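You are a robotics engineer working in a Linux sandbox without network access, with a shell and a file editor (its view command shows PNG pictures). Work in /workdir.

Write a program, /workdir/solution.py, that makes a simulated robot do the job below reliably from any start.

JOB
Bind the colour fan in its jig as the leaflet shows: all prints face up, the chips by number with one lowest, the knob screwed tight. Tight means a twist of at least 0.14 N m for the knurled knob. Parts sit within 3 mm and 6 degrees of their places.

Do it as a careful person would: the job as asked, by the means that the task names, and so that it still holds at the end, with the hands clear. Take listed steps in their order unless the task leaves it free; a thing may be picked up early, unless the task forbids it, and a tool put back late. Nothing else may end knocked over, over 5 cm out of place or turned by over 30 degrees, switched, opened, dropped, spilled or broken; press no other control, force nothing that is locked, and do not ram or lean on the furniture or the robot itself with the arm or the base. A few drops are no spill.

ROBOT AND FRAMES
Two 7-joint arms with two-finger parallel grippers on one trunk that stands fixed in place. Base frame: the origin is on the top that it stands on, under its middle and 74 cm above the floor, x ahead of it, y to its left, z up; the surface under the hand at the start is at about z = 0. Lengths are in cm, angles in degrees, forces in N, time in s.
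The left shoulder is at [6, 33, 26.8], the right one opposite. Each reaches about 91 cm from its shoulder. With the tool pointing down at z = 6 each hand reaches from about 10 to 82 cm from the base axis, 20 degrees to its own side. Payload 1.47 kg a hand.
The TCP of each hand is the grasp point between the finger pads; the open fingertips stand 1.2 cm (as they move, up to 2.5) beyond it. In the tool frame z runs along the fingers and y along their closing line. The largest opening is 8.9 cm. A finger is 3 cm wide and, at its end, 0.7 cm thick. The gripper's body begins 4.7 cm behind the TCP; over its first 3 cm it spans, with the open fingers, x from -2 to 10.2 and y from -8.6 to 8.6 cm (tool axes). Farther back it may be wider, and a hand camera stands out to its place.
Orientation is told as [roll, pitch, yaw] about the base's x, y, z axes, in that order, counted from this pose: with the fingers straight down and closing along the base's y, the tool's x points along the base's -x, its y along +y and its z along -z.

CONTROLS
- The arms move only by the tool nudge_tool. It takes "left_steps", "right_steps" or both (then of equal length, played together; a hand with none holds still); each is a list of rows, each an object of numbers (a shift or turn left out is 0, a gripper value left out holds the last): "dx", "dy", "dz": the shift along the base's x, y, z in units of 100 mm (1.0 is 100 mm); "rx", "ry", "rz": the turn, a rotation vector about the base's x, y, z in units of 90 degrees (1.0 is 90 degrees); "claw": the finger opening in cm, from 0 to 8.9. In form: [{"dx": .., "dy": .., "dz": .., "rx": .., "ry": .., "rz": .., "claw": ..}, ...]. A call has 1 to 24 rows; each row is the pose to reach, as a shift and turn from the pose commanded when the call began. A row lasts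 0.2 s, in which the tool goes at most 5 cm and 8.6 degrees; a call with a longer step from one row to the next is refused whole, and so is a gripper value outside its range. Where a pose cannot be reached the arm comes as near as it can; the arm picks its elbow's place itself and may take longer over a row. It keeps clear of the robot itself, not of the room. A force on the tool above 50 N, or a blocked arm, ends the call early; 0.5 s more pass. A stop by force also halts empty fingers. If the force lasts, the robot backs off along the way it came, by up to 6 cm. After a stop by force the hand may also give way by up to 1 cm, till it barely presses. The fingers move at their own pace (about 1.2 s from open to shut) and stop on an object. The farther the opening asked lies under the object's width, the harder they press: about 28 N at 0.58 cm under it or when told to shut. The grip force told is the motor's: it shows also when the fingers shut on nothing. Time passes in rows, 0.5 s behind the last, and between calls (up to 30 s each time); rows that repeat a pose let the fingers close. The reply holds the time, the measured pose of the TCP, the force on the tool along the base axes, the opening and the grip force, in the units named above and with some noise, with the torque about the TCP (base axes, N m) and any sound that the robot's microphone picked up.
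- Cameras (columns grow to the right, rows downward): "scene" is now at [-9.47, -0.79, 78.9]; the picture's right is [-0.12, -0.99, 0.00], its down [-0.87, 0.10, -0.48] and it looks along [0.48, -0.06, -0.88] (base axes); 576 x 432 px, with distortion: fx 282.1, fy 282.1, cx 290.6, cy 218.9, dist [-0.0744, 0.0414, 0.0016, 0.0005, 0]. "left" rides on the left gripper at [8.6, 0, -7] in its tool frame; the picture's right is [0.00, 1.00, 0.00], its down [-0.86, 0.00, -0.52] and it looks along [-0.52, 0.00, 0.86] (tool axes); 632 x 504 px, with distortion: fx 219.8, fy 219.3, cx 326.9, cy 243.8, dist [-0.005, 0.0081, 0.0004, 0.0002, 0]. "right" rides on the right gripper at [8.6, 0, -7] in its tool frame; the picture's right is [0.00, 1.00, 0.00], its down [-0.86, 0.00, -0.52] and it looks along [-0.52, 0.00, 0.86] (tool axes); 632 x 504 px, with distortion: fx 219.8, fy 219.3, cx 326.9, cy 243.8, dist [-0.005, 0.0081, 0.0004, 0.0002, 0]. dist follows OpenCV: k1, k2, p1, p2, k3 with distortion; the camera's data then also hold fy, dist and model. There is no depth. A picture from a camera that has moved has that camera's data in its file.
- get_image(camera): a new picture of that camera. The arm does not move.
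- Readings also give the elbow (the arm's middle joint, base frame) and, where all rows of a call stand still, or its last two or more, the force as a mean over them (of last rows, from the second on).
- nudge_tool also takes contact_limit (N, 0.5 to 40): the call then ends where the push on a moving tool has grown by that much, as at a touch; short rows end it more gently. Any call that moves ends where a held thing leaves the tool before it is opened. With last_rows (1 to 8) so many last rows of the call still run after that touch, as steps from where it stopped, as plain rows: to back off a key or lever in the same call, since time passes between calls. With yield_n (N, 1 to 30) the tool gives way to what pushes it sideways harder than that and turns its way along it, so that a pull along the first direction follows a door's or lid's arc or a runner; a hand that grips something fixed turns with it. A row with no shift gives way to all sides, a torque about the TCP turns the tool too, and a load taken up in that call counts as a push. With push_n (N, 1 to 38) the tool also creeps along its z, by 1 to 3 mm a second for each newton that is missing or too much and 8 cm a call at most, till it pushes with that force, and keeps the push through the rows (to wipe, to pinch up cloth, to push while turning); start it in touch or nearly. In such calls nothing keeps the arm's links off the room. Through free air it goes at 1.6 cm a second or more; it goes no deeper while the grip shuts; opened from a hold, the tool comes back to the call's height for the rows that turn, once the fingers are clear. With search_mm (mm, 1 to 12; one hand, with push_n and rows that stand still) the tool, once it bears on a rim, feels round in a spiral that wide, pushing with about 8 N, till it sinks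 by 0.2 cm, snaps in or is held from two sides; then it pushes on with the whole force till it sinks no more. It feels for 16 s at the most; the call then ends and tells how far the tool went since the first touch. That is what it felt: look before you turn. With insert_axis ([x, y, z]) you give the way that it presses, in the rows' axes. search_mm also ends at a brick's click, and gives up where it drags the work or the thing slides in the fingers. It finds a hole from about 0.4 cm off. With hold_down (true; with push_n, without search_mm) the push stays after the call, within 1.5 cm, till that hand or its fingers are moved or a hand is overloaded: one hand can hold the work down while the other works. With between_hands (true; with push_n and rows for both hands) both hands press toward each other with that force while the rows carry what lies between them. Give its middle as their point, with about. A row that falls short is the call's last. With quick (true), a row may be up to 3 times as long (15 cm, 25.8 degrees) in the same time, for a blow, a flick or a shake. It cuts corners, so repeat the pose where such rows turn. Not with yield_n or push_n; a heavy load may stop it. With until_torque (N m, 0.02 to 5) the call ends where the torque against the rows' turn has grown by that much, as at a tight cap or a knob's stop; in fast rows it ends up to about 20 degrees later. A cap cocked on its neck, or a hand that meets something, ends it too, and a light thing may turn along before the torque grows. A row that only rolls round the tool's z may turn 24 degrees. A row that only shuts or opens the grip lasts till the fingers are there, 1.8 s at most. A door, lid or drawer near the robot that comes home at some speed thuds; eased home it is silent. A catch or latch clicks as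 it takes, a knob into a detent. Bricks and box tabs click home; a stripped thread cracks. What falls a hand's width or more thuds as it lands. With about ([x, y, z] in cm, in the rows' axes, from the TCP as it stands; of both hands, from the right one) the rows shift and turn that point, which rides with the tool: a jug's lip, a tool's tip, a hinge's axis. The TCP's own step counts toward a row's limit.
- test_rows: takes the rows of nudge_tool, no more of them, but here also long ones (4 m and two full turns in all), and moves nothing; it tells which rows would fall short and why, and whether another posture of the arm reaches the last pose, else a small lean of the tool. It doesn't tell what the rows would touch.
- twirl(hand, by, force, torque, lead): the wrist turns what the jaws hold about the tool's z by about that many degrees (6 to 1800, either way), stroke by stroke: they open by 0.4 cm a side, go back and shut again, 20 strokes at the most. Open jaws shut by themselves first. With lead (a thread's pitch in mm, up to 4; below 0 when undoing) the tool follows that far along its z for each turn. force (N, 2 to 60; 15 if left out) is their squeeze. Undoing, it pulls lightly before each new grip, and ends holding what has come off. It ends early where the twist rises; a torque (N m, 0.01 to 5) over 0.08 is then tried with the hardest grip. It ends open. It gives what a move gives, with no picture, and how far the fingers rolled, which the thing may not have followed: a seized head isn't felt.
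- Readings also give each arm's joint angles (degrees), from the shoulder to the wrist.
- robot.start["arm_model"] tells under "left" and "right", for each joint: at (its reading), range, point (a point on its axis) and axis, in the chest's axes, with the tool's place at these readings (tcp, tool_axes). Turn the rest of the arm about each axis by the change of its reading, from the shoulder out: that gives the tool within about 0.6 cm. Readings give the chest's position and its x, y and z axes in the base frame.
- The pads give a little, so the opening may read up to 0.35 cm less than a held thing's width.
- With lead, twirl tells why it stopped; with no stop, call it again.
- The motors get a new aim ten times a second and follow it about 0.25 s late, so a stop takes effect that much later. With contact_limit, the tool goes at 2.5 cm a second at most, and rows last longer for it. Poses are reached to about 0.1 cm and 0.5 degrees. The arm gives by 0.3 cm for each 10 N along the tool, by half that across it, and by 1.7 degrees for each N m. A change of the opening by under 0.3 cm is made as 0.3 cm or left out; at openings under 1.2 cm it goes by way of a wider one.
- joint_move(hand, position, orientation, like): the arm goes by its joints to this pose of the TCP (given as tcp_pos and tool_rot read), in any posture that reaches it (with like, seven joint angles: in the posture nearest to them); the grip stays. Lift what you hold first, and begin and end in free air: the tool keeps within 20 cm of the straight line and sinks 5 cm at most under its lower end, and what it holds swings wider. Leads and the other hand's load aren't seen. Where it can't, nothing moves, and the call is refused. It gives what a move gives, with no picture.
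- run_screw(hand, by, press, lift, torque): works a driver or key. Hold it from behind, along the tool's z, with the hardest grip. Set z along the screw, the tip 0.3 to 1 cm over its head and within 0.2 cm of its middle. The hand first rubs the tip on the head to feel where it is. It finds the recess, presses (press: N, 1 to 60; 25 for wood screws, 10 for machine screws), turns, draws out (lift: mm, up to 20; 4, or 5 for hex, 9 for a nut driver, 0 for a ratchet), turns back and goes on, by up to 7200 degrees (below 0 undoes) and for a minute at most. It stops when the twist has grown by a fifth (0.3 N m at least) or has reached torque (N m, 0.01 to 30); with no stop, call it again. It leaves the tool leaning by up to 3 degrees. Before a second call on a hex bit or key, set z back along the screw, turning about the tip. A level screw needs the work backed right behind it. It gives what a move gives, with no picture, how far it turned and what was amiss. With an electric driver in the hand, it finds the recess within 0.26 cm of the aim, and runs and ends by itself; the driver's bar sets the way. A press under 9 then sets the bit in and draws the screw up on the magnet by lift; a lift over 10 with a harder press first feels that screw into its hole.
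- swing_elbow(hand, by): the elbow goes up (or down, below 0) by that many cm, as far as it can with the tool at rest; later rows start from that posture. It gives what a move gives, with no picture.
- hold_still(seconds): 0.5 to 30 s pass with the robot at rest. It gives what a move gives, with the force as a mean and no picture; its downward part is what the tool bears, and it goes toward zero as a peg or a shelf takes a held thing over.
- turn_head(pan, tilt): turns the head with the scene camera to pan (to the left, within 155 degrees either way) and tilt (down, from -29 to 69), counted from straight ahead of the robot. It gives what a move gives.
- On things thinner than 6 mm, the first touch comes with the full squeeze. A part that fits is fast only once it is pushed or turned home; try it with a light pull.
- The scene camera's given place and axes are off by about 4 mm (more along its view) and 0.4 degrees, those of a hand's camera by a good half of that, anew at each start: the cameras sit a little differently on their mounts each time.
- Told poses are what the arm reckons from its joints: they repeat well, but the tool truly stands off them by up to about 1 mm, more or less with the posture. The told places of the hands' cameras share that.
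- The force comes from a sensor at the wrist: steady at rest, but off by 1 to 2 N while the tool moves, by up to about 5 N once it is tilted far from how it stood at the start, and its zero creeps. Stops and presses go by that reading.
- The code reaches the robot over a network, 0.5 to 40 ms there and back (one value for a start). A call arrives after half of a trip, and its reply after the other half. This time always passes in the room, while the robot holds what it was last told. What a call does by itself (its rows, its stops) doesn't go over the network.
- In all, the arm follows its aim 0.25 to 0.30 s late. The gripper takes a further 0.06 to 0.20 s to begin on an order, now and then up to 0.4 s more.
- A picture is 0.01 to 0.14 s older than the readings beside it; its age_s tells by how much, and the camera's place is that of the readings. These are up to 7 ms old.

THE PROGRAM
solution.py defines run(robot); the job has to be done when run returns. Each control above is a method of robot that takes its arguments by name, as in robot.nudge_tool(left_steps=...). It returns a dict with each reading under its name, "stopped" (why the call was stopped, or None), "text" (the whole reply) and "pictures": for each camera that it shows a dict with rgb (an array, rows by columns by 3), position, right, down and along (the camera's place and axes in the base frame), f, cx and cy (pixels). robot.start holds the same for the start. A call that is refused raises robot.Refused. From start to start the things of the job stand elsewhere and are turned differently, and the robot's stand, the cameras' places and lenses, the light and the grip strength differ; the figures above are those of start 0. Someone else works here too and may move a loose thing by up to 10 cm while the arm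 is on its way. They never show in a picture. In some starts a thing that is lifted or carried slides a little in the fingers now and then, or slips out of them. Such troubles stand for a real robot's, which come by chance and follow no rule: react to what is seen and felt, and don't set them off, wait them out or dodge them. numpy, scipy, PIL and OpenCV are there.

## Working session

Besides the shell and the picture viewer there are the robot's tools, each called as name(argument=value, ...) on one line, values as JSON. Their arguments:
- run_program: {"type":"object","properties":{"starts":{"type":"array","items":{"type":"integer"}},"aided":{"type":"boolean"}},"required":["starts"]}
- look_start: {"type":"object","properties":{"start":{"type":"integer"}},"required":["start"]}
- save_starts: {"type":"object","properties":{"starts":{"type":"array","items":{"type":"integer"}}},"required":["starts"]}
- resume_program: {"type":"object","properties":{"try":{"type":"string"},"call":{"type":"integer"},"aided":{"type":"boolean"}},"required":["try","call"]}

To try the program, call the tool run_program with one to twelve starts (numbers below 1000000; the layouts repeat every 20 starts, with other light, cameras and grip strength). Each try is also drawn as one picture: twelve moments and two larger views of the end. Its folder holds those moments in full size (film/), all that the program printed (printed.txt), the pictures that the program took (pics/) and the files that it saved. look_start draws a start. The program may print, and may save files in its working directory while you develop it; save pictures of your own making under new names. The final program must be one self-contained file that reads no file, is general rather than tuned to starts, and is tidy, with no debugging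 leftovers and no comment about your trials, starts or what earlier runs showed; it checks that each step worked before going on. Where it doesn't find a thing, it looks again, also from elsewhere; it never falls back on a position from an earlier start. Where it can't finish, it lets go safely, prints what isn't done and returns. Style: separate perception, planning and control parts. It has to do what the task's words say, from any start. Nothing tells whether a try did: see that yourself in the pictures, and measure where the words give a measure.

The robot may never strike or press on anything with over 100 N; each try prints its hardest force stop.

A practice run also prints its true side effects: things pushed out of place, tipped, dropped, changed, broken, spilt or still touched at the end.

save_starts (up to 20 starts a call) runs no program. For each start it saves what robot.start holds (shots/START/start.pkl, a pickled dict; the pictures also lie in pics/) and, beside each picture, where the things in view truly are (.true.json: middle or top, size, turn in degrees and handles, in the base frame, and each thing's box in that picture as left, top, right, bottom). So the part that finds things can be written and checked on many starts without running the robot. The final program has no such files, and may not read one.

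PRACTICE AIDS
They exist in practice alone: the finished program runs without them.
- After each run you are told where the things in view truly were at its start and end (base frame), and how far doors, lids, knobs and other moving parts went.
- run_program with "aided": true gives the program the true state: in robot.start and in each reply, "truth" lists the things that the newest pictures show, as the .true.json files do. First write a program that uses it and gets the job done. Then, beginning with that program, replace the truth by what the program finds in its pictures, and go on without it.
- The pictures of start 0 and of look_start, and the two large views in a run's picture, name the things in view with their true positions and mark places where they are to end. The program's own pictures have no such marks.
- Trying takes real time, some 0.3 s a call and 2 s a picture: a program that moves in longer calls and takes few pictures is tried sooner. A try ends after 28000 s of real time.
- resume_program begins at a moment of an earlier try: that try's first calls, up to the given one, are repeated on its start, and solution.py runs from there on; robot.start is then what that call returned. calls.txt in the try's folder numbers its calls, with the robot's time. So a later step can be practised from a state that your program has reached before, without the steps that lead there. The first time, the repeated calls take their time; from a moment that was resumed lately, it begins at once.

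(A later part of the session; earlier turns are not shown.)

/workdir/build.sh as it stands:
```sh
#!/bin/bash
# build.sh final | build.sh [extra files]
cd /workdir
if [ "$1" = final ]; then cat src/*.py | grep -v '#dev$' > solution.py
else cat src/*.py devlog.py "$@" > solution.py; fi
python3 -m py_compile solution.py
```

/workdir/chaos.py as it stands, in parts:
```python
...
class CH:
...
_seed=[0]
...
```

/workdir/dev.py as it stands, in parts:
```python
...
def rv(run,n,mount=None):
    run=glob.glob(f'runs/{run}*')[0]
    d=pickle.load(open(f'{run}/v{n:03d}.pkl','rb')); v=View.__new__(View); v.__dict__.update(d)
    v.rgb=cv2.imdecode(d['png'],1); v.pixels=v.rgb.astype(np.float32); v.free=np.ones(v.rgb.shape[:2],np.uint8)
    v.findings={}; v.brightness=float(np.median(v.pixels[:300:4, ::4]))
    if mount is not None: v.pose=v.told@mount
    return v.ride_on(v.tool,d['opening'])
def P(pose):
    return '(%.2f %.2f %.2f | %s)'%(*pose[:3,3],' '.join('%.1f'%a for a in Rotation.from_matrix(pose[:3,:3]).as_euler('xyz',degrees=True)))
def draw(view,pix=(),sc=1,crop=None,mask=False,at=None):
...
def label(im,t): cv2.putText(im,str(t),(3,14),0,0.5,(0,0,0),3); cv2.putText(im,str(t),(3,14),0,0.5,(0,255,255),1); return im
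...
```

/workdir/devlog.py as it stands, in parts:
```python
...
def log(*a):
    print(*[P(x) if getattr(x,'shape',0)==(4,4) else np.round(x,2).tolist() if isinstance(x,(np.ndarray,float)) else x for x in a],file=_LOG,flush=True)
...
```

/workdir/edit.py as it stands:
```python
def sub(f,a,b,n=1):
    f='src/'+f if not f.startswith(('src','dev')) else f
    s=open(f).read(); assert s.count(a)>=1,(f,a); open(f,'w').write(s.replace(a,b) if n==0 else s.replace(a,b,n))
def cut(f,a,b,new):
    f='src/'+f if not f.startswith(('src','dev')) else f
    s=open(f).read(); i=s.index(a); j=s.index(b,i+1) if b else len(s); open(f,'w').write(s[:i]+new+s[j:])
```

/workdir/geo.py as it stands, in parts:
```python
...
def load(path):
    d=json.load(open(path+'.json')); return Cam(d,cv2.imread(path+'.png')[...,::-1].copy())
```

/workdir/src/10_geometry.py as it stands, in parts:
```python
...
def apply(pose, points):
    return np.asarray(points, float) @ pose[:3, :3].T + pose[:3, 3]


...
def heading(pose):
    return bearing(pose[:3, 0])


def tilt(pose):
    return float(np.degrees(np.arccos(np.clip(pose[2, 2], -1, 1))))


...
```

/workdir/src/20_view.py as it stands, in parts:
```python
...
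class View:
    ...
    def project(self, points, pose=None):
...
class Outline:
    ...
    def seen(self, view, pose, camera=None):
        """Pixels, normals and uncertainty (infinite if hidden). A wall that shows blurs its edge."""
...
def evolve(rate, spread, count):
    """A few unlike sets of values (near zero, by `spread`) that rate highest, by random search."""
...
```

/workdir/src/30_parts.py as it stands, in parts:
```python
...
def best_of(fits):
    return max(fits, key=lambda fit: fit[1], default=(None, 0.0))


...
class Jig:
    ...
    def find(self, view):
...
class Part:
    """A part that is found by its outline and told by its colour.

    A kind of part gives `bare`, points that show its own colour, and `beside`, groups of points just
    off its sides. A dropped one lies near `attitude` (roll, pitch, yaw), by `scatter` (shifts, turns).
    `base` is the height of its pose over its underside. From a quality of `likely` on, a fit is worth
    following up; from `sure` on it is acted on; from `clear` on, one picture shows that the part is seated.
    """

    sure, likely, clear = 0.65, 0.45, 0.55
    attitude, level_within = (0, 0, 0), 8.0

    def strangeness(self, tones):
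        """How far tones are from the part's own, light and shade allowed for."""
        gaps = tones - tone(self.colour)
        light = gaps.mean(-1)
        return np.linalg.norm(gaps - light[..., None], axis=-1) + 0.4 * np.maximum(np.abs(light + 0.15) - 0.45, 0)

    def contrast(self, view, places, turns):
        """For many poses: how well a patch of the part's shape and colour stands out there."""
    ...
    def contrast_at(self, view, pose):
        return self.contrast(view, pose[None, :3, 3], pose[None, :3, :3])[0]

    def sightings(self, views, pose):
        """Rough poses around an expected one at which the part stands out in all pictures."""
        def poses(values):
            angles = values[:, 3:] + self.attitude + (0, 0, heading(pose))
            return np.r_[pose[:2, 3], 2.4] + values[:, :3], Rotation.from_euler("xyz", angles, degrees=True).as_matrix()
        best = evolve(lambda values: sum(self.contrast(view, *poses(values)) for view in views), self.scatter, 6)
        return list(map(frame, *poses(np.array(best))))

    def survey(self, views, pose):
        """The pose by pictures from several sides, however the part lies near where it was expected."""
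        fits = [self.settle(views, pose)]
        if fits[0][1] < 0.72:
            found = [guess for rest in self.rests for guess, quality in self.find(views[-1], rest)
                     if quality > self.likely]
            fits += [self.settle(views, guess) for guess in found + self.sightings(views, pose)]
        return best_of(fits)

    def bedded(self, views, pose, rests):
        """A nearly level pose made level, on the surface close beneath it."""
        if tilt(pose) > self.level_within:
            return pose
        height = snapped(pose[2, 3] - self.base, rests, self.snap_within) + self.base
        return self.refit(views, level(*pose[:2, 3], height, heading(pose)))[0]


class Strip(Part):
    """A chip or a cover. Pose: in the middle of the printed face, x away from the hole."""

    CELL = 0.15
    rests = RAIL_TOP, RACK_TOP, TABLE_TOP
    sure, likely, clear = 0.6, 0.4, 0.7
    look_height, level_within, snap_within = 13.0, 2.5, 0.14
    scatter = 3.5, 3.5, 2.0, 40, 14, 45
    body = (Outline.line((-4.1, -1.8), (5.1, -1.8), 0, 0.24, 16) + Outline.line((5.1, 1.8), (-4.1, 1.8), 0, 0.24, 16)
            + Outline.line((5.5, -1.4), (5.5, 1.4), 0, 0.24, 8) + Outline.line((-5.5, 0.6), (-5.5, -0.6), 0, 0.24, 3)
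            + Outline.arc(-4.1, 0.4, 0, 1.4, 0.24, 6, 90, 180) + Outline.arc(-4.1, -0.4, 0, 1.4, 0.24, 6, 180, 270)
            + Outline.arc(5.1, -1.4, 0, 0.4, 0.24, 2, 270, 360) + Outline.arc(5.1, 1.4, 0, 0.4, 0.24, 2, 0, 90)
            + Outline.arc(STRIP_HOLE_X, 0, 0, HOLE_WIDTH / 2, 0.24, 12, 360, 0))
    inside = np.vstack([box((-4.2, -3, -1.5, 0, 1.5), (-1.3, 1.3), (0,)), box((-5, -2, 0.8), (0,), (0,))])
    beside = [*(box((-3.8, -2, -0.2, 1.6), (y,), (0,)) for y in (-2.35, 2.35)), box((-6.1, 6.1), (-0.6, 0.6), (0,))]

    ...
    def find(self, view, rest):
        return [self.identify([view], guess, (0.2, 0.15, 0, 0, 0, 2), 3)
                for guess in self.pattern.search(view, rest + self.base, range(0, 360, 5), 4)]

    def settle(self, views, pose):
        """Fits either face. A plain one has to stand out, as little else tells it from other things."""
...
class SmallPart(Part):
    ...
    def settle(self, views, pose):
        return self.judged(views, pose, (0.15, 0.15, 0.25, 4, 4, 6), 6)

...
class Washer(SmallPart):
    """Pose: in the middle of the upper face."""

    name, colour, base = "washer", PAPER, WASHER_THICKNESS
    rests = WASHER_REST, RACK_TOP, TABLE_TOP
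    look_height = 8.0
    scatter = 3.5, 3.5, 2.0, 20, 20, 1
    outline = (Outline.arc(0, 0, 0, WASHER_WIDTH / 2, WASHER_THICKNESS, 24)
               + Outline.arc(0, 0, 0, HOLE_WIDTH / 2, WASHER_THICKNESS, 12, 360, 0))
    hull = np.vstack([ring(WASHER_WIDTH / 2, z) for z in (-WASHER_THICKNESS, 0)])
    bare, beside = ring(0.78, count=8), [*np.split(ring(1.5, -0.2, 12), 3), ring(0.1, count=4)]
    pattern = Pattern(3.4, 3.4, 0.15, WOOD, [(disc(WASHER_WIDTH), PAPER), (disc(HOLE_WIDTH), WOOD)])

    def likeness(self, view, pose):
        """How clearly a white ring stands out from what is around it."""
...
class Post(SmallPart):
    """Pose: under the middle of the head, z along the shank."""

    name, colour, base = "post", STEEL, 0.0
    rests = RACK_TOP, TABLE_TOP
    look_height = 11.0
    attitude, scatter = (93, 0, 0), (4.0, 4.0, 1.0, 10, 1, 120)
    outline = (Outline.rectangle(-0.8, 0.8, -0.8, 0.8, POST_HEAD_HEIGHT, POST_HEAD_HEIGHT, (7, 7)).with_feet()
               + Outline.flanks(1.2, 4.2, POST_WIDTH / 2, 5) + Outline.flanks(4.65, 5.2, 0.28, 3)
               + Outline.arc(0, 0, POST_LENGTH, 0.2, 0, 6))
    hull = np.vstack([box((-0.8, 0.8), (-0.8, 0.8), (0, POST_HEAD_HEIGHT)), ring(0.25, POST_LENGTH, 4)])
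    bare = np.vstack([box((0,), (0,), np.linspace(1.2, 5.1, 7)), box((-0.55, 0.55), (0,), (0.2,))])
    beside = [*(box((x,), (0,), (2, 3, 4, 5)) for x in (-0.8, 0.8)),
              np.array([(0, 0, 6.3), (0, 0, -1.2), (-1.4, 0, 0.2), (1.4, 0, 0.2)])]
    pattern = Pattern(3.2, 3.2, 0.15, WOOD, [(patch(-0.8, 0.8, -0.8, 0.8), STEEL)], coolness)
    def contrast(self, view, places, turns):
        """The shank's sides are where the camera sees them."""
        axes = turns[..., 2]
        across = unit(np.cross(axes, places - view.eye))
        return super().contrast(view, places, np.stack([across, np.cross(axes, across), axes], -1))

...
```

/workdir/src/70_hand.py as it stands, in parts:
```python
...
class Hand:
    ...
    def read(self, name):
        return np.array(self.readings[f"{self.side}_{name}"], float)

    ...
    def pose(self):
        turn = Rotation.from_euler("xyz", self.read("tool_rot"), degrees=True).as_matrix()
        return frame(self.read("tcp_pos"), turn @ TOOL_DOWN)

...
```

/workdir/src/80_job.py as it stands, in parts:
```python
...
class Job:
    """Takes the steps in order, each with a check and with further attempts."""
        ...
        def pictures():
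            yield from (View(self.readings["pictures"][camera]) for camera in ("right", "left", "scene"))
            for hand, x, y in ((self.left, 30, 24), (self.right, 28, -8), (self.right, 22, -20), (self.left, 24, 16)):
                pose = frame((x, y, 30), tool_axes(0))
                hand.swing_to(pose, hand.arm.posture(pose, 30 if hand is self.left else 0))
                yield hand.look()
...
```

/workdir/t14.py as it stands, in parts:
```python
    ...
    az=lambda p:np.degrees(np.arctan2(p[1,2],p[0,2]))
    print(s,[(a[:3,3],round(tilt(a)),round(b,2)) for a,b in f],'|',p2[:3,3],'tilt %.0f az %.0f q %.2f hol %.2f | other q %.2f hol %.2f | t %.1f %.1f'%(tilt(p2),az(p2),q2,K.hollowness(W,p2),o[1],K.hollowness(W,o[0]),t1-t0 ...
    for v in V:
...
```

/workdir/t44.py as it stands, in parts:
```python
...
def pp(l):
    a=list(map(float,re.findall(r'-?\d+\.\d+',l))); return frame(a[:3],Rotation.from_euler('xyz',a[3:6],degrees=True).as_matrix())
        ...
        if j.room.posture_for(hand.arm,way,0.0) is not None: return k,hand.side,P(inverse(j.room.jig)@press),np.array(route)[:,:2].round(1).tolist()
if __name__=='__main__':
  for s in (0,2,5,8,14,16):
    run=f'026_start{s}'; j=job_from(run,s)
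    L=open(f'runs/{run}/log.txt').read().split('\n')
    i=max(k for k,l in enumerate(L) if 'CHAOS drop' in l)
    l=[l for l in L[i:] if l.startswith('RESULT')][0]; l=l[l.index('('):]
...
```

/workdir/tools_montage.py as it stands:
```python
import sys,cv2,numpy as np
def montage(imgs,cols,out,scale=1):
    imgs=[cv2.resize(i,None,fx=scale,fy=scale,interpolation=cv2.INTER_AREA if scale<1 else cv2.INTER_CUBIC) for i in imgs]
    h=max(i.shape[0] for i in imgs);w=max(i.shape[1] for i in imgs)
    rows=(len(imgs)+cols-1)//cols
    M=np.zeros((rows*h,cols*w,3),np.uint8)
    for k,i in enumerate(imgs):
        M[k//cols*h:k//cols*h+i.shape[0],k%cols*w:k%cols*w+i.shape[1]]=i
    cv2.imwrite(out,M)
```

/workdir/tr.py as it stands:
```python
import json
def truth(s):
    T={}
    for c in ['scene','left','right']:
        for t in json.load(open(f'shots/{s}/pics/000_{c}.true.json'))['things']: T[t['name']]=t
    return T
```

```bash
cd /workdir; cat >> chaos.py <<'E'
_prep0=Job.prepare
def _prep(self):
    _prep0(self)
    if getattr(CH,'upto',None): self.steps=self.steps[:CH.upto]
Job.prepare=_prep
E
cat > cP.py <<'E'
CH.kinds=('post',); CH.upto=1; CH.near=0.6; _seed[0]=5
class _Stop(Unfinished): pass
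_insp1=Job.inspect
def _insp(self,part,guess):
    r=_insp1(self,part,guess)
    if CH.dropped: raise _Stop('data')
    return r
Job.inspect=_insp
E
./build.sh chaos.py cP.py; python3 - <<'E'
import pickle
d=pickle.load(open('/workdir/shots/0/start.pkl','rb')); print(d.keys())
E
ls shots/0/pics; python3 -c "
import json;d=json.load(open('/workdir/shots/0/pics/000_scene.true.json'));print(json.dumps(d)[:700])"
```

```text
dict_keys(['stopped', 'text', 'clock', 'left_tcp_pos', 'left_tool_rot', 'left_force', 'left_wrist_torque', 'left_finger_gap', 'left_finger_force', 'left_joint angles', 'left_elbow', 'right_tcp_pos', 'right_tool_rot', 'right_force', 'right_wrist_torque', 'right_finger_gap', 'right_finger_force', 'right_joint angles', 'right_elbow', 'chest position', 'chest axes', 'head pan, tilt', 'pictures', 'arm_model'])
000_left.json
000_left.png
000_left.true.json
000_right.json
000_right.png
000_right.true.json
000_scene.json
000_scene.png
000_scene.true.json
{"time_s": 0.0, "things": [{"name": "binding post", "centre": [40.9, -38.5, 3.9], "size": [1.6, 1.6, 5.5], "yaw": -88.0, "tilt": 0, "foot_top_z": [1.2, 6.7], "box": [383, 177, 392, 189]}, {"name": "back cover", "centre": [40.2, 28.4, 2.2], "size": [3.6, 11.0, 0.3], "yaw": -87.0, "tilt": 0, "foot_top_z": [2.0, 2.3], "box": [177, 192, 190, 223]}, {"name": "red chip", "centre": [28.7, -25.8, 2.1], "size": [3.6, 11.0, 0.2], "yaw": -88.0, "tilt": 0, "foot_top_z": [2.0, 2.3], "box": [349, 205, 368, 238]}, {"name": "orange chip", "centre": [26.7, 14.5, 2.1], "size": [3.6, 11.0, 0.2], "yaw": -87.0, "tilt": 0, "foot_top_z": [2.0, 2.3], "box": [220, 224, 235, 259]}, {"name": "yellow chip", "centre": [
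```

run_program(starts=[1,2,4,5,6,7,9,10])

```text
start 1: the program ran to its end; ended at 100 s after 84 calls; force stops 0; side effects: none; picture: runs/029_start1/film.png
truly, at the start (base frame, cm): binding post middle [36.2, -28.5, 3.9], turned -90.0 degrees; back cover middle [38.2, 40.8, 2.2], turned -92.0 degrees; red chip middle [24.4, -15.4, 2.1], turned -90.0 degrees; orange chip middle [23.4, 28.2, 2.1], turned -92.0 degrees; yellow chip middle [38.6, -15.3, 2.1], turned -90.0 degrees; green chip middle [37.4, 21.0, 2.1], turned -92.0 degrees; teal chip middle [24.0, 41.4, 2.1], turned -92.0 degrees; blue chip middle [24.5, -28.6, 2.1], turned -90.0 degrees; purple chip middle [37.9, 34.2, 2.1], turned -92.0 degrees; pink chip middle [24.4, -8.8, 2.1], turned -90.0 degrees; brown chip middle [23.2, 21.6, 2.1], turned -92.0 degrees; grey chip middle [38.6, -8.7, 2.1], turned -90.0 degrees; silver chip middle [23.7, 34.8, 2.1], turned -92.0 degrees; white chip middle [37.6, 27.6, 2.1], turned -92.0 degrees; title cover middle [24.5, -22.0, 2.2], turned -90.0 degrees; nylon washer middle [35.7, -22.1, 2.1], turned -90.0 degrees
truly, at the end (base frame, cm): binding post middle [21.8, 3.8, 4.7], turned -92.0 degrees; back cover middle [38.2, 40.8, 2.2], turned -92.0 degrees; red chip middle [24.4, -15.4, 2.1], turned -90.0 degrees; orange chip middle [23.4, 28.2, 2.1], turned -92.0 degrees; yellow chip middle [38.6, -15.3, 2.1], turned -90.0 degrees; green chip middle [37.4, 21.0, 2.1], turned -92.0 degrees; teal chip middle [24.0, 41.4, 2.1], turned -92.0 degrees; blue chip middle [24.5, -28.6, 2.1], turned -90.0 degrees; purple chip middle [37.9, 34.2, 2.1], turned -92.0 degrees; pink chip middle [24.4, -8.8, 2.1], turned -90.0 degrees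; brown chip middle [23.2, 21.6, 2.1], turned -92.0 degrees; grey chip middle [38.6, -8.7, 2.1], turned -90.0 degrees; silver chip middle [23.7, 34.8, 2.1], turned -92.0 degrees; white chip middle [37.6, 27.6, 2.1], turned -92.0 degrees; title cover middle [24.5, -22.0, 2.2], turned -90.0 degrees; nylon washer middle [35.7, -22.1, 2.1], turned -90.0 degrees
Stopped: data. Not done: post.
cpu 7 calls 84 looks 21

start 2: the program ran to its end; ended at 101 s after 84 calls; force stops 0; side effects: none; picture: runs/029_start2/film.png
truly, at the start (base frame, cm): binding post middle [30.7, -38.7, 3.9], turned -37.0 degrees; back cover middle [34.5, 28.5, 2.2], turned -93.0 degrees; red chip middle [23.7, -27.3, 2.1], turned -97.0 degrees; orange chip middle [19.7, 16.1, 2.1], turned -93.0 degrees; yellow chip middle [37.8, -29.0, 2.1], turned -97.0 degrees; green chip middle [33.5, 8.8, 2.1], turned -93.0 degrees; teal chip middle [20.4, 29.3, 2.1], turned -93.0 degrees; blue chip middle [22.1, -40.4, 2.1], turned -97.0 degrees; purple chip middle [34.2, 22.0, 2.1], turned -93.0 degrees; pink chip middle [24.5, -20.7, 2.1], turned -97.0 degrees; brown chip middle [19.4, 9.5, 2.1], turned -93.0 degrees; grey chip middle [38.6, -22.4, 2.1], turned -97.0 degrees; silver chip middle [20.0, 22.7, 2.1], turned -93.0 degrees; white chip middle [33.9, 15.4, 2.1], turned -93.0 degrees; title cover middle [22.9, -33.9, 2.2], turned -97.0 degrees; nylon washer middle [34.0, -35.4, 2.1], turned -97.0 degrees
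truly, at the end (base frame, cm): binding post middle [27.4, -26.6, 5.0], turned -23.0 degrees; back cover middle [34.5, 28.5, 2.2], turned -93.0 degrees; red chip middle [23.6, -27.3, 2.1], turned -97.0 degrees; orange chip middle [19.7, 16.1, 2.1], turned -93.0 degrees; yellow chip middle [37.8, -29.0, 2.1], turned -97.0 degrees; green chip middle [33.5, 8.8, 2.1], turned -93.0 degrees; teal chip middle [20.4, 29.3, 2.1], turned -93.0 degrees; blue chip middle [22.1, -40.4, 2.1], turned -97.0 degrees; purple chip middle [34.2, 22.0, 2.1], turned -93.0 degrees; pink chip middle [24.5, -20.7, 2.1], turned -97.0 degrees; brown chip middle [19.4, 9.5, 2.1], turned -93.0 degrees; grey chip middle [38.6, -22.4, 2.1], turned -97.0 degrees; silver chip middle [20.0, 22.7, 2.1], turned -93.0 degrees; white chip middle [33.9, 15.4, 2.1], turned -93.0 degrees; title cover middle [22.9, -33.9, 2.2], turned -97.0 degrees; nylon washer middle [34.0, -35.4, 2.1], turned -97.0 degrees
Stopped: data. Not done: post.
cpu 6 calls 84 looks 21

start 4: the program ran to its end; ended at 101 s after 83 calls; force stops 0; side effects: none; picture: runs/029_start4/film.png
truly, at the start (base frame, cm): binding post middle [37.4, -31.4, 3.9], turned 83.0 degrees; back cover middle [36.6, 27.5, 2.2], turned -90.0 degrees; red chip middle [29.5, -25.3, 2.1], turned -90.0 degrees; orange chip middle [22.4, 14.2, 2.1], turned -90.0 degrees; yellow chip middle [43.7, -25.3, 2.1], turned -90.0 degrees; green chip middle [36.7, 7.7, 2.1], turned -90.0 degrees; teal chip middle [22.4, 27.4, 2.1], turned -90.0 degrees; blue chip middle [29.5, -38.5, 2.1], turned -90.0 degrees; purple chip middle [36.6, 20.9, 2.1], turned -90.0 degrees; pink chip middle [29.5, -18.7, 2.1], turned -90.0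 degrees; brown chip middle [22.5, 7.6, 2.1], turned -90.0 degrees; grey chip middle [43.7, -18.7, 2.1], turned -90.0 degrees; silver chip middle [22.4, 20.8, 2.1], turned -90.0 degrees; white chip middle [36.6, 14.3, 2.1], turned -90.0 degrees; title cover middle [29.5, -31.9, 2.2], turned -90.0 degrees; nylon washer middle [40.7, -32.1, 2.1], turned -90.0 degrees
truly, at the end (base frame, cm): binding post middle [28.0, -9.2, 3.7], turned 87.0 degrees; back cover middle [36.6, 27.5, 2.2], turned -90.0 degrees; red chip middle [29.5, -25.3, 2.1], turned -90.0 degrees; orange chip middle [22.4, 14.2, 2.1], turned -90.0 degrees; yellow chip middle [43.7, -25.3, 2.1], turned -90.0 degrees; green chip middle [36.7, 7.7, 2.1], turned -90.0 degrees; teal chip middle [22.4, 27.4, 2.1], turned -90.0 degrees; blue chip middle [29.5, -38.5, 2.1], turned -90.0 degrees; purple chip middle [36.6, 20.9, 2.1], turned -90.0 degrees; pink chip middle [29.5, -18.7, 2.1], turned -90.0 degrees; brown chip middle [22.5, 7.6, 2.1], turned -90.0 degrees; grey chip middle [43.7, -18.7, 2.1], turned -90.0 degrees; silver chip middle [22.4, 20.8, 2.1], turned -90.0 degrees; white chip middle [36.6, 14.3, 2.1], turned -90.0 degrees; title cover middle [29.5, -31.9, 2.2], turned -90.0 degrees; nylon washer middle [40.7, -32.1, 2.1], turned -90.0 degrees
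Stopped: data. Not done: post.
cpu 7 calls 83 looks 21

start 5: the program ran to its end; ended at 102 s after 84 calls; force stops 0; side effects: none; picture: runs/029_start5/film.png
truly, at the start (base frame, cm): binding post middle [41.0, -33.4, 3.9], turned -90.0 degrees; back cover middle [37.8, 34.5, 2.2], turned -81.0 degrees; red chip middle [29.3, -20.2, 2.1], turned -90.0 degrees; orange chip middle [25.8, 19.2, 2.1], turned -81.0 degrees; yellow chip middle [43.5, -20.2, 2.1], turned -90.0 degrees; green chip middle [40.9, 14.9, 2.1], turned -81.0 degrees; teal chip middle [23.7, 32.3, 2.1], turned -81.0 degrees; blue chip middle [29.3, -33.4, 2.1], turned -90.0 degrees; purple chip middle [38.8, 28.0, 2.1], turned -81.0 degrees; pink chip middle [29.3, -13.6, 2.1], turned -90.0 degrees; brown chip middle [26.8, 12.7, 2.1], turned -81.0 degrees; grey chip middle [43.5, -13.6, 2.1], turned -90.0 degrees; silver chip middle [24.8, 25.8, 2.1], turned -81.0 degrees; white chip middle [39.8, 21.5, 2.1], turned -81.0 degrees; title cover middle [29.3, -26.8, 2.2], turned -90.0 degrees; nylon washer middle [40.5, -27.0, 2.1], turned -90.0 degrees
truly, at the end (base frame, cm): binding post middle [40.5, -20.2, 2.7], turned 104.0 degrees; back cover middle [37.8, 34.5, 2.2], turned -81.0 degrees; red chip middle [35.7, -18.2, 2.3], turned -84.0 degrees; orange chip middle [25.8, 19.2, 2.1], turned -81.0 degrees; yellow chip middle [43.9, -20.2, 2.1], turned -89.0 degrees; green chip middle [40.9, 14.9, 2.1], turned -81.0 degrees; teal chip middle [23.7, 32.3, 2.1], turned -81.0 degrees; blue chip middle [29.3, -33.4, 2.1], turned -90.0 degrees; purple chip middle [38.8, 28.0, 2.1], turned -81.0 degrees; pink chip middle [29.3, -13.6, 2.1], turned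 -90.0 degrees; brown chip middle [26.8, 12.7, 2.1], turned -81.0 degrees; grey chip middle [43.5, -13.6, 2.1], turned -90.0 degrees; silver chip middle [24.8, 25.8, 2.1], turned -81.0 degrees; white chip middle [39.8, 21.5, 2.1], turned -81.0 degrees; title cover middle [29.3, -26.8, 2.2], turned -90.0 degrees; nylon washer middle [40.5, -27.0, 2.1], turned -90.0 degrees
Stopped: data. Not done: post.
cpu 6 calls 84 looks 21

start 6: the program ran to its end; ended at 99 s after 84 calls; force stops 0; side effects: none; picture: runs/029_start6/film.png
truly, at the start (base frame, cm): binding post middle [32.2, -30.6, 3.9], turned 23.0 degrees; back cover middle [36.4, 34.4, 2.2], turned -91.0 degrees; red chip middle [22.8, -21.1, 2.1], turned -83.0 degrees; orange chip middle [21.9, 21.6, 2.1], turned -91.0 degrees; yellow chip middle [36.9, -19.4, 2.1], turned -83.0 degrees; green chip middle [35.9, 14.6, 2.1], turned -91.0 degrees; teal chip middle [22.2, 34.8, 2.1], turned -91.0 degrees; blue chip middle [24.4, -34.2, 2.1], turned -83.0 degrees; purple chip middle [36.2, 27.8, 2.1], turned -91.0 degrees; pink chip middle [22.0, -14.6, 2.1], turned -83.0 degrees; brown chip middle [21.7, 15.0, 2.1], turned -91.0 degrees; grey chip middle [36.1, -12.9, 2.1], turned -83.0 degrees; silver chip middle [22.0, 28.2, 2.1], turned -91.0 degrees; white chip middle [36.1, 21.2, 2.1], turned -91.0 degrees; title cover middle [23.6, -27.7, 2.2], turned -83.0 degrees; nylon washer middle [34.8, -26.5, 2.1], turned -83.0 degrees
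truly, at the end (base frame, cm): binding post middle [30.5, -26.1, 3.9], turned 19.0 degrees; back cover middle [36.4, 34.4, 2.2], turned -91.0 degrees; red chip middle [22.8, -21.1, 2.1], turned -83.0 degrees; orange chip middle [21.9, 21.6, 2.1], turned -91.0 degrees; yellow chip middle [36.9, -19.4, 2.1], turned -83.0 degrees; green chip middle [35.9, 14.6, 2.1], turned -91.0 degrees; teal chip middle [22.2, 34.8, 2.1], turned -91.0 degrees; blue chip middle [24.4, -34.2, 2.1], turned -83.0 degrees; purple chip middle [36.2, 27.8, 2.1], turned -91.0 degrees; pink chip middle [22.0, -14.6, 2.1], turned -83.0 degrees; brown chip middle [21.7, 15.0, 2.1], turned -91.0 degrees; grey chip middle [36.1, -12.9, 2.1], turned -83.0 degrees; silver chip middle [22.0, 28.2, 2.1], turned -91.0 degrees; white chip middle [36.1, 21.2, 2.1], turned -91.0 degrees; title cover middle [23.6, -27.7, 2.2], turned -83.0 degrees; nylon washer middle [34.8, -26.5, 2.1], turned -83.0 degrees
Stopped: data. Not done: post.
cpu 6 calls 84 looks 21

start 7: the program ran to its end; ended at 108 s after 84 calls; force stops 0; side effects: none; picture: runs/029_start7/film.png
truly, at the start (base frame, cm): binding post middle [28.9, -24.6, 3.9], turned -107.0 degrees; back cover middle [41.0, 38.6, 2.2], turned -82.0 degrees; red chip middle [23.4, -14.6, 2.1], turned -103.0 degrees; orange chip middle [28.7, 23.6, 2.1], turned -82.0 degrees; yellow chip middle [37.2, -17.7, 2.1], turned -103.0 degrees; green chip middle [43.6, 18.9, 2.1], turned -82.0 degrees; teal chip middle [26.9, 36.7, 2.1], turned -82.0 degrees; blue chip middle [20.5, -27.5, 2.1], turned -103.0 degrees; purple chip middle [41.9, 32.0, 2.1], turned -82.0 degrees; pink chip middle [24.8, -8.2, 2.1], turned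 -103.0 degrees; brown chip middle [29.5, 17.1, 2.1], turned -82.0 degrees; grey chip middle [38.6, -11.3, 2.1], turned -103.0 degrees; silver chip middle [27.8, 30.2, 2.1], turned -82.0 degrees; white chip middle [42.7, 25.5, 2.1], turned -82.0 degrees; title cover middle [21.9, -21.1, 2.2], turned -103.0 degrees; nylon washer middle [32.8, -23.7, 2.1], turned -103.0 degrees
truly, at the end (base frame, cm): binding post middle [27.0, 0.1, 3.7], turned -97.0 degrees; back cover middle [41.0, 38.6, 2.2], turned -82.0 degrees; red chip middle [23.4, -14.6, 2.1], turned -103.0 degrees; orange chip middle [28.7, 23.6, 2.1], turned -82.0 degrees; yellow chip middle [37.2, -17.7, 2.1], turned -103.0 degrees; green chip middle [43.6, 18.9, 2.1], turned -82.0 degrees; teal chip middle [26.9, 36.7, 2.1], turned -82.0 degrees; blue chip middle [20.5, -27.5, 2.1], turned -103.0 degrees; purple chip middle [41.9, 32.0, 2.1], turned -82.0 degrees; pink chip middle [24.8, -8.2, 2.1], turned -103.0 degrees; brown chip middle [29.5, 17.1, 2.1], turned -82.0 degrees; grey chip middle [38.6, -11.3, 2.1], turned -103.0 degrees; silver chip middle [27.8, 30.2, 2.1], turned -82.0 degrees; white chip middle [42.7, 25.5, 2.1], turned -82.0 degrees; title cover middle [21.9, -21.1, 2.2], turned -103.0 degrees; nylon washer middle [32.8, -23.7, 2.1], turned -103.0 degrees
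Stopped: data. Not done: post.
cpu 11 calls 84 looks 21

start 9: the program ran to its end; ended at 102 s after 84 calls; force stops 0; side effects: none; picture: runs/029_start9/film.png
truly, at the start (base frame, cm): binding post middle [35.8, -37.7, 3.9], turned -60.0 degrees; back cover middle [41.2, 29.1, 2.2], turned -89.0 degrees; red chip middle [23.4, -30.4, 2.1], turned -71.0 degrees; orange chip middle [27.1, 15.7, 2.1], turned -89.0 degrees; yellow chip middle [36.7, -25.7, 2.1], turned -71.0 degrees; green chip middle [41.4, 9.3, 2.1], turned -89.0 degrees; teal chip middle [27.0, 28.9, 2.1], turned -89.0 degrees; blue chip middle [27.8, -42.8, 2.1], turned -71.0 degrees; purple chip middle [41.2, 22.5, 2.1], turned -89.0 degrees; pink chip middle [21.2, -24.2, 2.1], turned -71.0 degrees; brown chip middle [27.2, 9.1, 2.1], turned -89.0 degrees; grey chip middle [34.5, -19.4, 2.1], turned -71.0 degrees; silver chip middle [27.0, 22.3, 2.1], turned -89.0 degrees; white chip middle [41.3, 15.9, 2.1], turned -89.0 degrees; title cover middle [25.6, -36.6, 2.2], turned -71.0 degrees; nylon washer middle [36.2, -33.1, 2.1], turned -71.0 degrees
truly, at the end (base frame, cm): binding post middle [27.9, -10.3, 3.7], turned -84.0 degrees; back cover middle [41.2, 29.1, 2.2], turned -89.0 degrees; red chip middle [23.4, -30.4, 2.1], turned -71.0 degrees; orange chip middle [27.1, 15.7, 2.1], turned -89.0 degrees; yellow chip middle [36.7, -25.7, 2.1], turned -71.0 degrees; green chip middle [41.4, 9.3, 2.1], turned -89.0 degrees; teal chip middle [27.0, 28.9, 2.1], turned -89.0 degrees; blue chip middle [27.8, -42.8, 2.1], turned -71.0 degrees; purple chip middle [41.2, 22.5, 2.1], turned -89.0 degrees; pink chip middle [21.2, -24.2, 2.1], turned -71.0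 degrees; brown chip middle [27.2, 9.1, 2.1], turned -89.0 degrees; grey chip middle [34.5, -19.4, 2.1], turned -71.0 degrees; silver chip middle [27.0, 22.3, 2.1], turned -89.0 degrees; white chip middle [41.3, 15.9, 2.1], turned -89.0 degrees; title cover middle [25.6, -36.6, 2.2], turned -71.0 degrees; nylon washer middle [36.2, -33.1, 2.1], turned -71.0 degrees
Stopped: data. Not done: post.
cpu 7 calls 84 looks 21

start 10: the program ran to its end; ended at 105 s after 84 calls; force stops 0; side effects: none; picture: runs/029_start10/film.png
truly, at the start (base frame, cm): binding post middle [31.0, -34.0, 3.9], turned 145.0 degrees; back cover middle [35.8, 34.0, 2.2], turned -93.0 degrees; red chip middle [21.7, -20.6, 2.1], turned -87.0 degrees; orange chip middle [20.8, 21.6, 2.1], turned -93.0 degrees; yellow chip middle [35.9, -19.9, 2.1], turned -87.0 degrees; green chip middle [34.6, 14.2, 2.1], turned -93.0 degrees; teal chip middle [21.6, 34.8, 2.1], turned -93.0 degrees; blue chip middle [22.4, -33.8, 2.1], turned -87.0 degrees; purple chip middle [35.4, 27.4, 2.1], turned -93.0 degrees; pink chip middle [21.4, -14.0, 2.1], turned -87.0 degrees; brown chip middle [20.4, 15.0, 2.1], turned -93.0 degrees; grey chip middle [35.5, -13.3, 2.1], turned -87.0 degrees; silver chip middle [21.2, 28.2, 2.1], turned -93.0 degrees; white chip middle [35.0, 20.8, 2.1], turned -93.0 degrees; title cover middle [22.1, -27.2, 2.2], turned -87.0 degrees; nylon washer middle [33.3, -26.8, 2.1], turned -87.0 degrees
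truly, at the end (base frame, cm): binding post middle [17.8, -7.0, 0.6], turned -118.0 degrees; back cover middle [35.8, 34.0, 2.2], turned -93.0 degrees; red chip middle [21.7, -20.6, 2.1], turned -87.0 degrees; orange chip middle [20.8, 21.6, 2.1], turned -93.0 degrees; yellow chip middle [35.9, -19.9, 2.1], turned -87.0 degrees; green chip middle [34.6, 14.2, 2.1], turned -93.0 degrees; teal chip middle [21.6, 34.8, 2.1], turned -93.0 degrees; blue chip middle [22.4, -33.8, 2.1], turned -87.0 degrees; purple chip middle [35.4, 27.4, 2.1], turned -93.0 degrees; pink chip middle [21.4, -14.0, 2.1], turned -87.0 degrees; brown chip middle [20.4, 15.0, 2.1], turned -93.0 degrees; grey chip middle [35.5, -13.3, 2.1], turned -87.0 degrees; silver chip middle [21.2, 28.2, 2.1], turned -93.0 degrees; white chip middle [35.0, 20.8, 2.1], turned -93.0 degrees; title cover middle [22.1, -27.2, 2.2], turned -87.0 degrees; nylon washer middle [33.3, -26.8, 2.1], turned -87.0 degrees
Stopped: data. Not done: post.
cpu 8 calls 84 looks 21
```

```bash
cd /workdir; cat > t46.py <<'E'
from dev import *
import re
from t44 import pp
def samples(runs,name):
    for run in runs:
        txt=open(f'runs/{run}/log.txt').read()
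        for part in txt.split('CHAOS drop '+name)[1:]:
            head=part.split('\ninspect')
            ns=[int(x) for x in re.findall(r'look \w+ v(\d+)',head[0])[-3:]]
            l=head[1].split('\n')[0]
            yield run,[rv(run+'/',n) for n in ns],pp(l[l.index('('):]),l
RUNS=[f'024_start{s}' for s in(0,3,13)]+[f'029_start{s}' for s in(1,2,4,5,6,7,9,10)]
if __name__=='__main__':
    part=Post(); ims=[]
    for run,views,guess,l in samples(RUNS,'post'):
        t=time.time(); pose,q=part.survey(views,guess)
        print(run,P(guess),'->',P(pose),'%.2f'%q,'tilt %.0f'%tilt(pose),np.round([part.contrast_at(v,pose) for v in views],2),'%.1fs'%(time.time()-t))
        for v in views[::2]:
            px,_,sg=part.outline.seen(v,pose)
            ims.append(label(draw(v,[px[np.isfinite(sg)]],2,crop=(58,58),at=v.project(apply(pose,(0,0,2.5)))),f'{run[-7:]} {q:.2f}'))
    ims=[cv2.resize(i,(232,232)) for i in ims]
    while len(ims)%6: ims.append(ims[0]*0)
    cv2.imwrite('a.png',np.vstack([np.hstack(ims[i:i+6]) for i in range(0,len(ims),6)]))
E
python3 t46.py
```

```text
Traceback (most recent call last):
  File "/workdir/t46.py", line 15, in <module>
    for run,views,guess,l in samples(RUNS,'post'):
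                             ~~~~~~~^^^^^^^^^^^^^
  File "/workdir/t46.py", line 11, in samples
    yield run,[rv(run+'/',n) for n in ns],pp(l[l.index('('):]),l
               ~~^^^^^^^^^^^
  File "/workdir/dev.py", line 19, in rv
    d=pickle.load(open(f'{run}/v{n:03d}.pkl','rb')); v=View.__new__(View); v.__dict__.update(d)
                  ~~~~^^^^^^^^^^^^^^^^^^^^^^^^^^^^
NotADirectoryError: [Errno 20] Not a directory: 'runs/024_start0/v040.pkl/v019.pkl'
```

View /workdir/a.png

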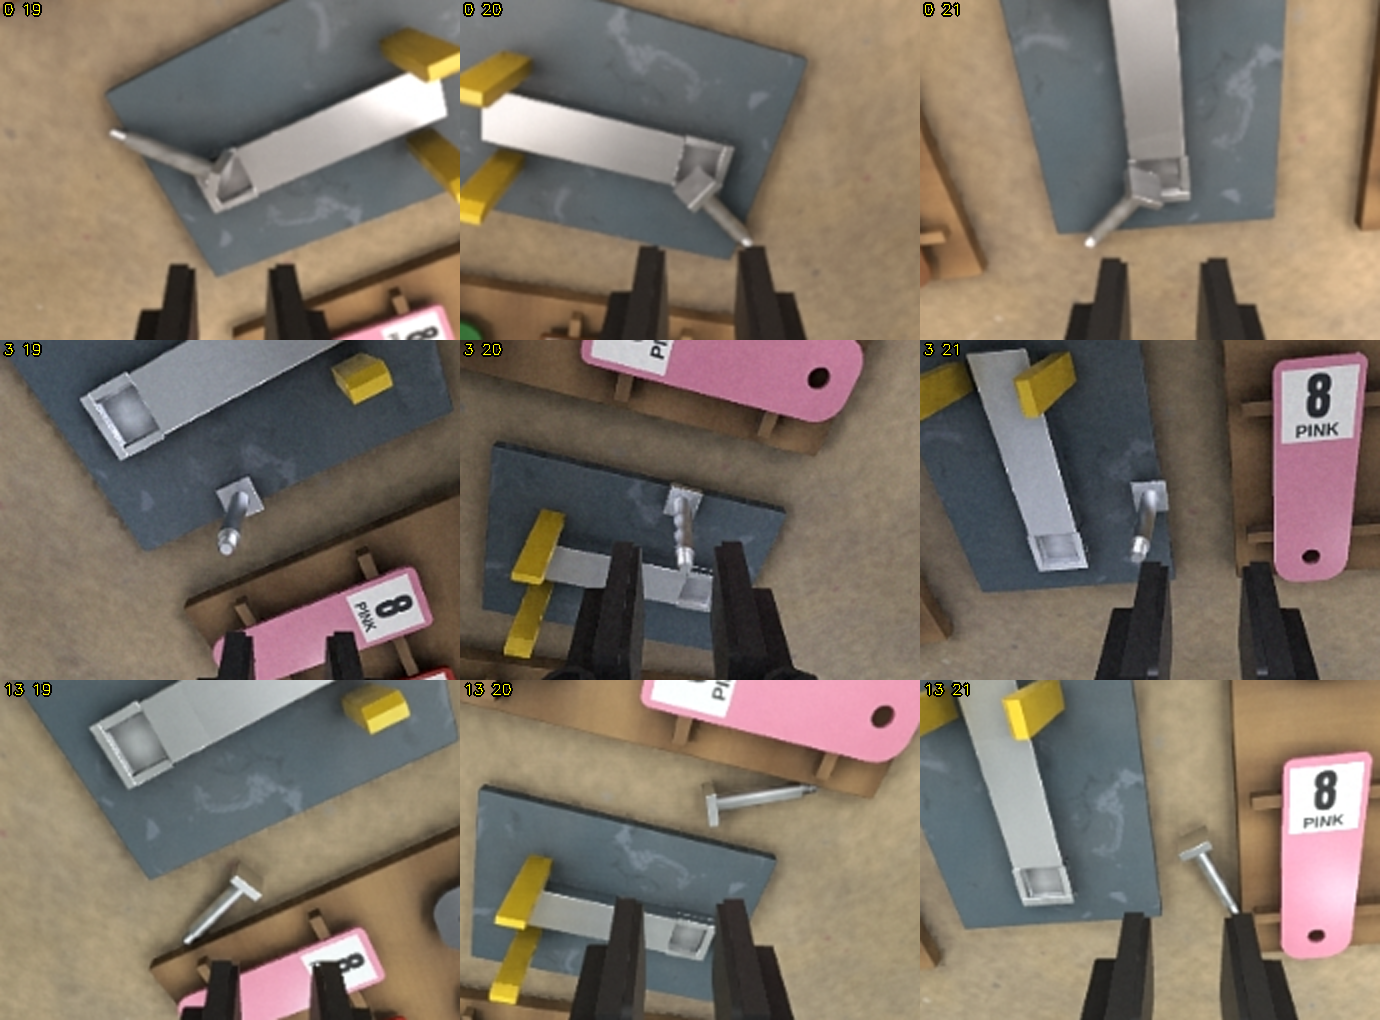

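```bash
cd /workdir; python3 - <<'E'
from edit import *
sub('dev.py',"run=glob.glob(f'runs/{run}*')[0]","run=f'runs/{run}' if os.path.isdir(f'runs/{run}') else glob.glob(f'runs/{run}*')[0]")
cut('30_parts.py','    def sightings(self, views, pose):','    def bedded(','''    def sightings(self, views, pose, attitude, scatter):
        """Rough poses around an expected one at which the part stands out in all pictures."""
        def poses(values):
            angles = values[:, 3:] + (0, attitude, heading(pose))
            turns = Rotation.from_euler("ZYZ" if attitude else "ZYX", angles[:, ::-1], degrees=True).as_matrix()
            return np.r_[pose[:2, 3], 2.0] + values[:, :3], turns
        best = evolve(lambda values: sum(self.contrast(view, *poses(values)) for view in views), scatter, 6)
        return list(map(frame, *poses(np.array(best))))

    def survey(self, views, pose):
        """The pose by pictures from several sides, however the part lies near where it was expected."""
        fits = [self.settle(views, pose)]
        if fits[0][1] < 0.72:
            found = [guess for rest in self.rests for guess, quality in self.find(views[-1], rest)
                     if quality > self.likely]
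            for attitude, scatter in self.falls:
                found += self.sightings(views, pose, attitude, scatter)
            fits += [self.settle(views, guess) for guess in found]
        return best_of(fits)

''')
cut('30_parts.py','    def sightings(self, views, pose, attitude','    def survey(','''    def sightings(self, views, pose, roll, scatter):
        """Rough poses around an expected one at which the part stands out in all pictures."""
        def poses(values):
            angles = values[:, 3:] + (roll, 0, heading(pose))
            return np.r_[pose[:2, 3], 2.2] + values[:, :3], Rotation.from_euler("xyz", angles, degrees=True).as_matrix()
        best = evolve(lambda values: sum(self.contrast(view, *poses(values)) for view in views), scatter, 6)
        return list(map(frame, *poses(np.array(best))))

''')
sub('30_parts.py','''            for attitude, scatter in self.falls:
                found += self.sightings(views, pose, attitude, scatter)''','''            for roll, scatter in self.falls:
                found += self.sightings(views, pose, roll, scatter)''')
sub('30_parts.py','''    off its sides. A dropped one lies near `attitude` (roll, pitch, yaw), by `scatter` (shifts, turns).
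''','''    off its sides. `falls` lists how a dropped one may lie: its roll, and the scatter of its shifts and turns.
''')
sub('30_parts.py','attitude, level_within = (0, 0, 0), 8.0','level_within = 8.0')
sub('30_parts.py','scatter = 3.5, 3.5, 2.0, 40, 14, 45','falls = [(0, (3.5, 3.5, 2.0, 40, 14, 45))]')
sub('30_parts.py','scatter = 3.5, 3.5, 2.0, 20, 20, 1','falls = [(0, (3.5, 3.5, 2.0, 20, 20, 1))]')
sub('30_parts.py','attitude, scatter = (93, 0, 0), (4.0, 4.0, 1.0, 10, 1, 120)','falls = [(0, (3.5, 3.5, 1.0, 5, 5, 1)), (93, (4.0, 4.0, 1.0, 10, 1, 120))]')
E
sed -i "s/rv(run+'\/',n)/rv(run,n)/" t46.py; python3 t46.py
```

```text
024_start0 (26.68 -6.07 1.50 | 0.0 0.0 0.4) -> (27.03 -5.73 3.13 | 112.9 18.5 -122.4) 0.67 tilt 112 [0.41 0.47 0.67] 4.2s
024_start3 (30.07 -3.63 2.00 | -0.1 0.0 -0.2) -> (28.88 -0.93 1.03 | -0.3 0.0 -1.3) 0.81 tilt 0 [0.19 0.28 0.31] 3.2s
024_start13 (29.27 1.77 2.00 | 0.3 -0.2 0.6) -> (27.60 1.70 1.44 | 94.4 -4.7 -63.3) 0.56 tilt 94 [0.29 0.22 0.22] 5.1s
029_start1 (21.64 4.01 1.50 | 0.0 0.0 0.3) -> (21.79 3.46 1.71 | -4.7 0.0 1.9) 0.63 tilt 5 [0.39 0.27 0.47] 5.3s
029_start2 (27.98 -29.15 2.00 | 0.1 0.0 -27.0) -> (27.42 -26.53 2.34 | -0.2 -0.4 -23.7) 0.67 tilt 0 [0.39 0.42 0.34] 5.4s
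029_start4 (29.11 -11.88 2.00 | -0.1 0.0 -1.6) -> (28.00 -9.24 1.03 | 0.1 0.5 -2.7) 0.74 tilt 1 [0.4  0.27 0.08] 5.0s
029_start5 (36.65 -23.82 2.00 | 0.0 0.0 0.4) -> (37.80 -21.07 2.43 | 98.9 -0.5 104.1) 0.56 tilt 99 [0.72 0.04 0.17] 5.4s
029_start6 (31.06 -27.75 2.00 | -0.1 0.2 20.4) -> (30.46 -26.08 1.25 | 0.2 0.0 20.2) 0.79 tilt 0 [0.2  0.35 0.25] 5.3s
029_start7 (27.15 -2.81 2.00 | 0.0 0.2 -4.1) -> (26.98 0.09 1.05 | -0.4 -0.3 -5.9) 0.75 tilt 1 [0.27 0.36 0.34] 3.6s
029_start9 (28.72 -13.15 2.00 | 0.1 -0.3 7.3) -> (27.88 -10.31 1.10 | 0.5 0.2 5.8) 0.73 tilt 1 [0.13 0.28 0.34] 3.4s
029_start10 (25.17 -13.57 2.00 | -0.2 -0.1 -12.8) -> (26.10 -14.79 1.91 | 4.3 7.0 2.7) 0.48 tilt 8 [0.03 0.38 0.6 ] 5.1s
```

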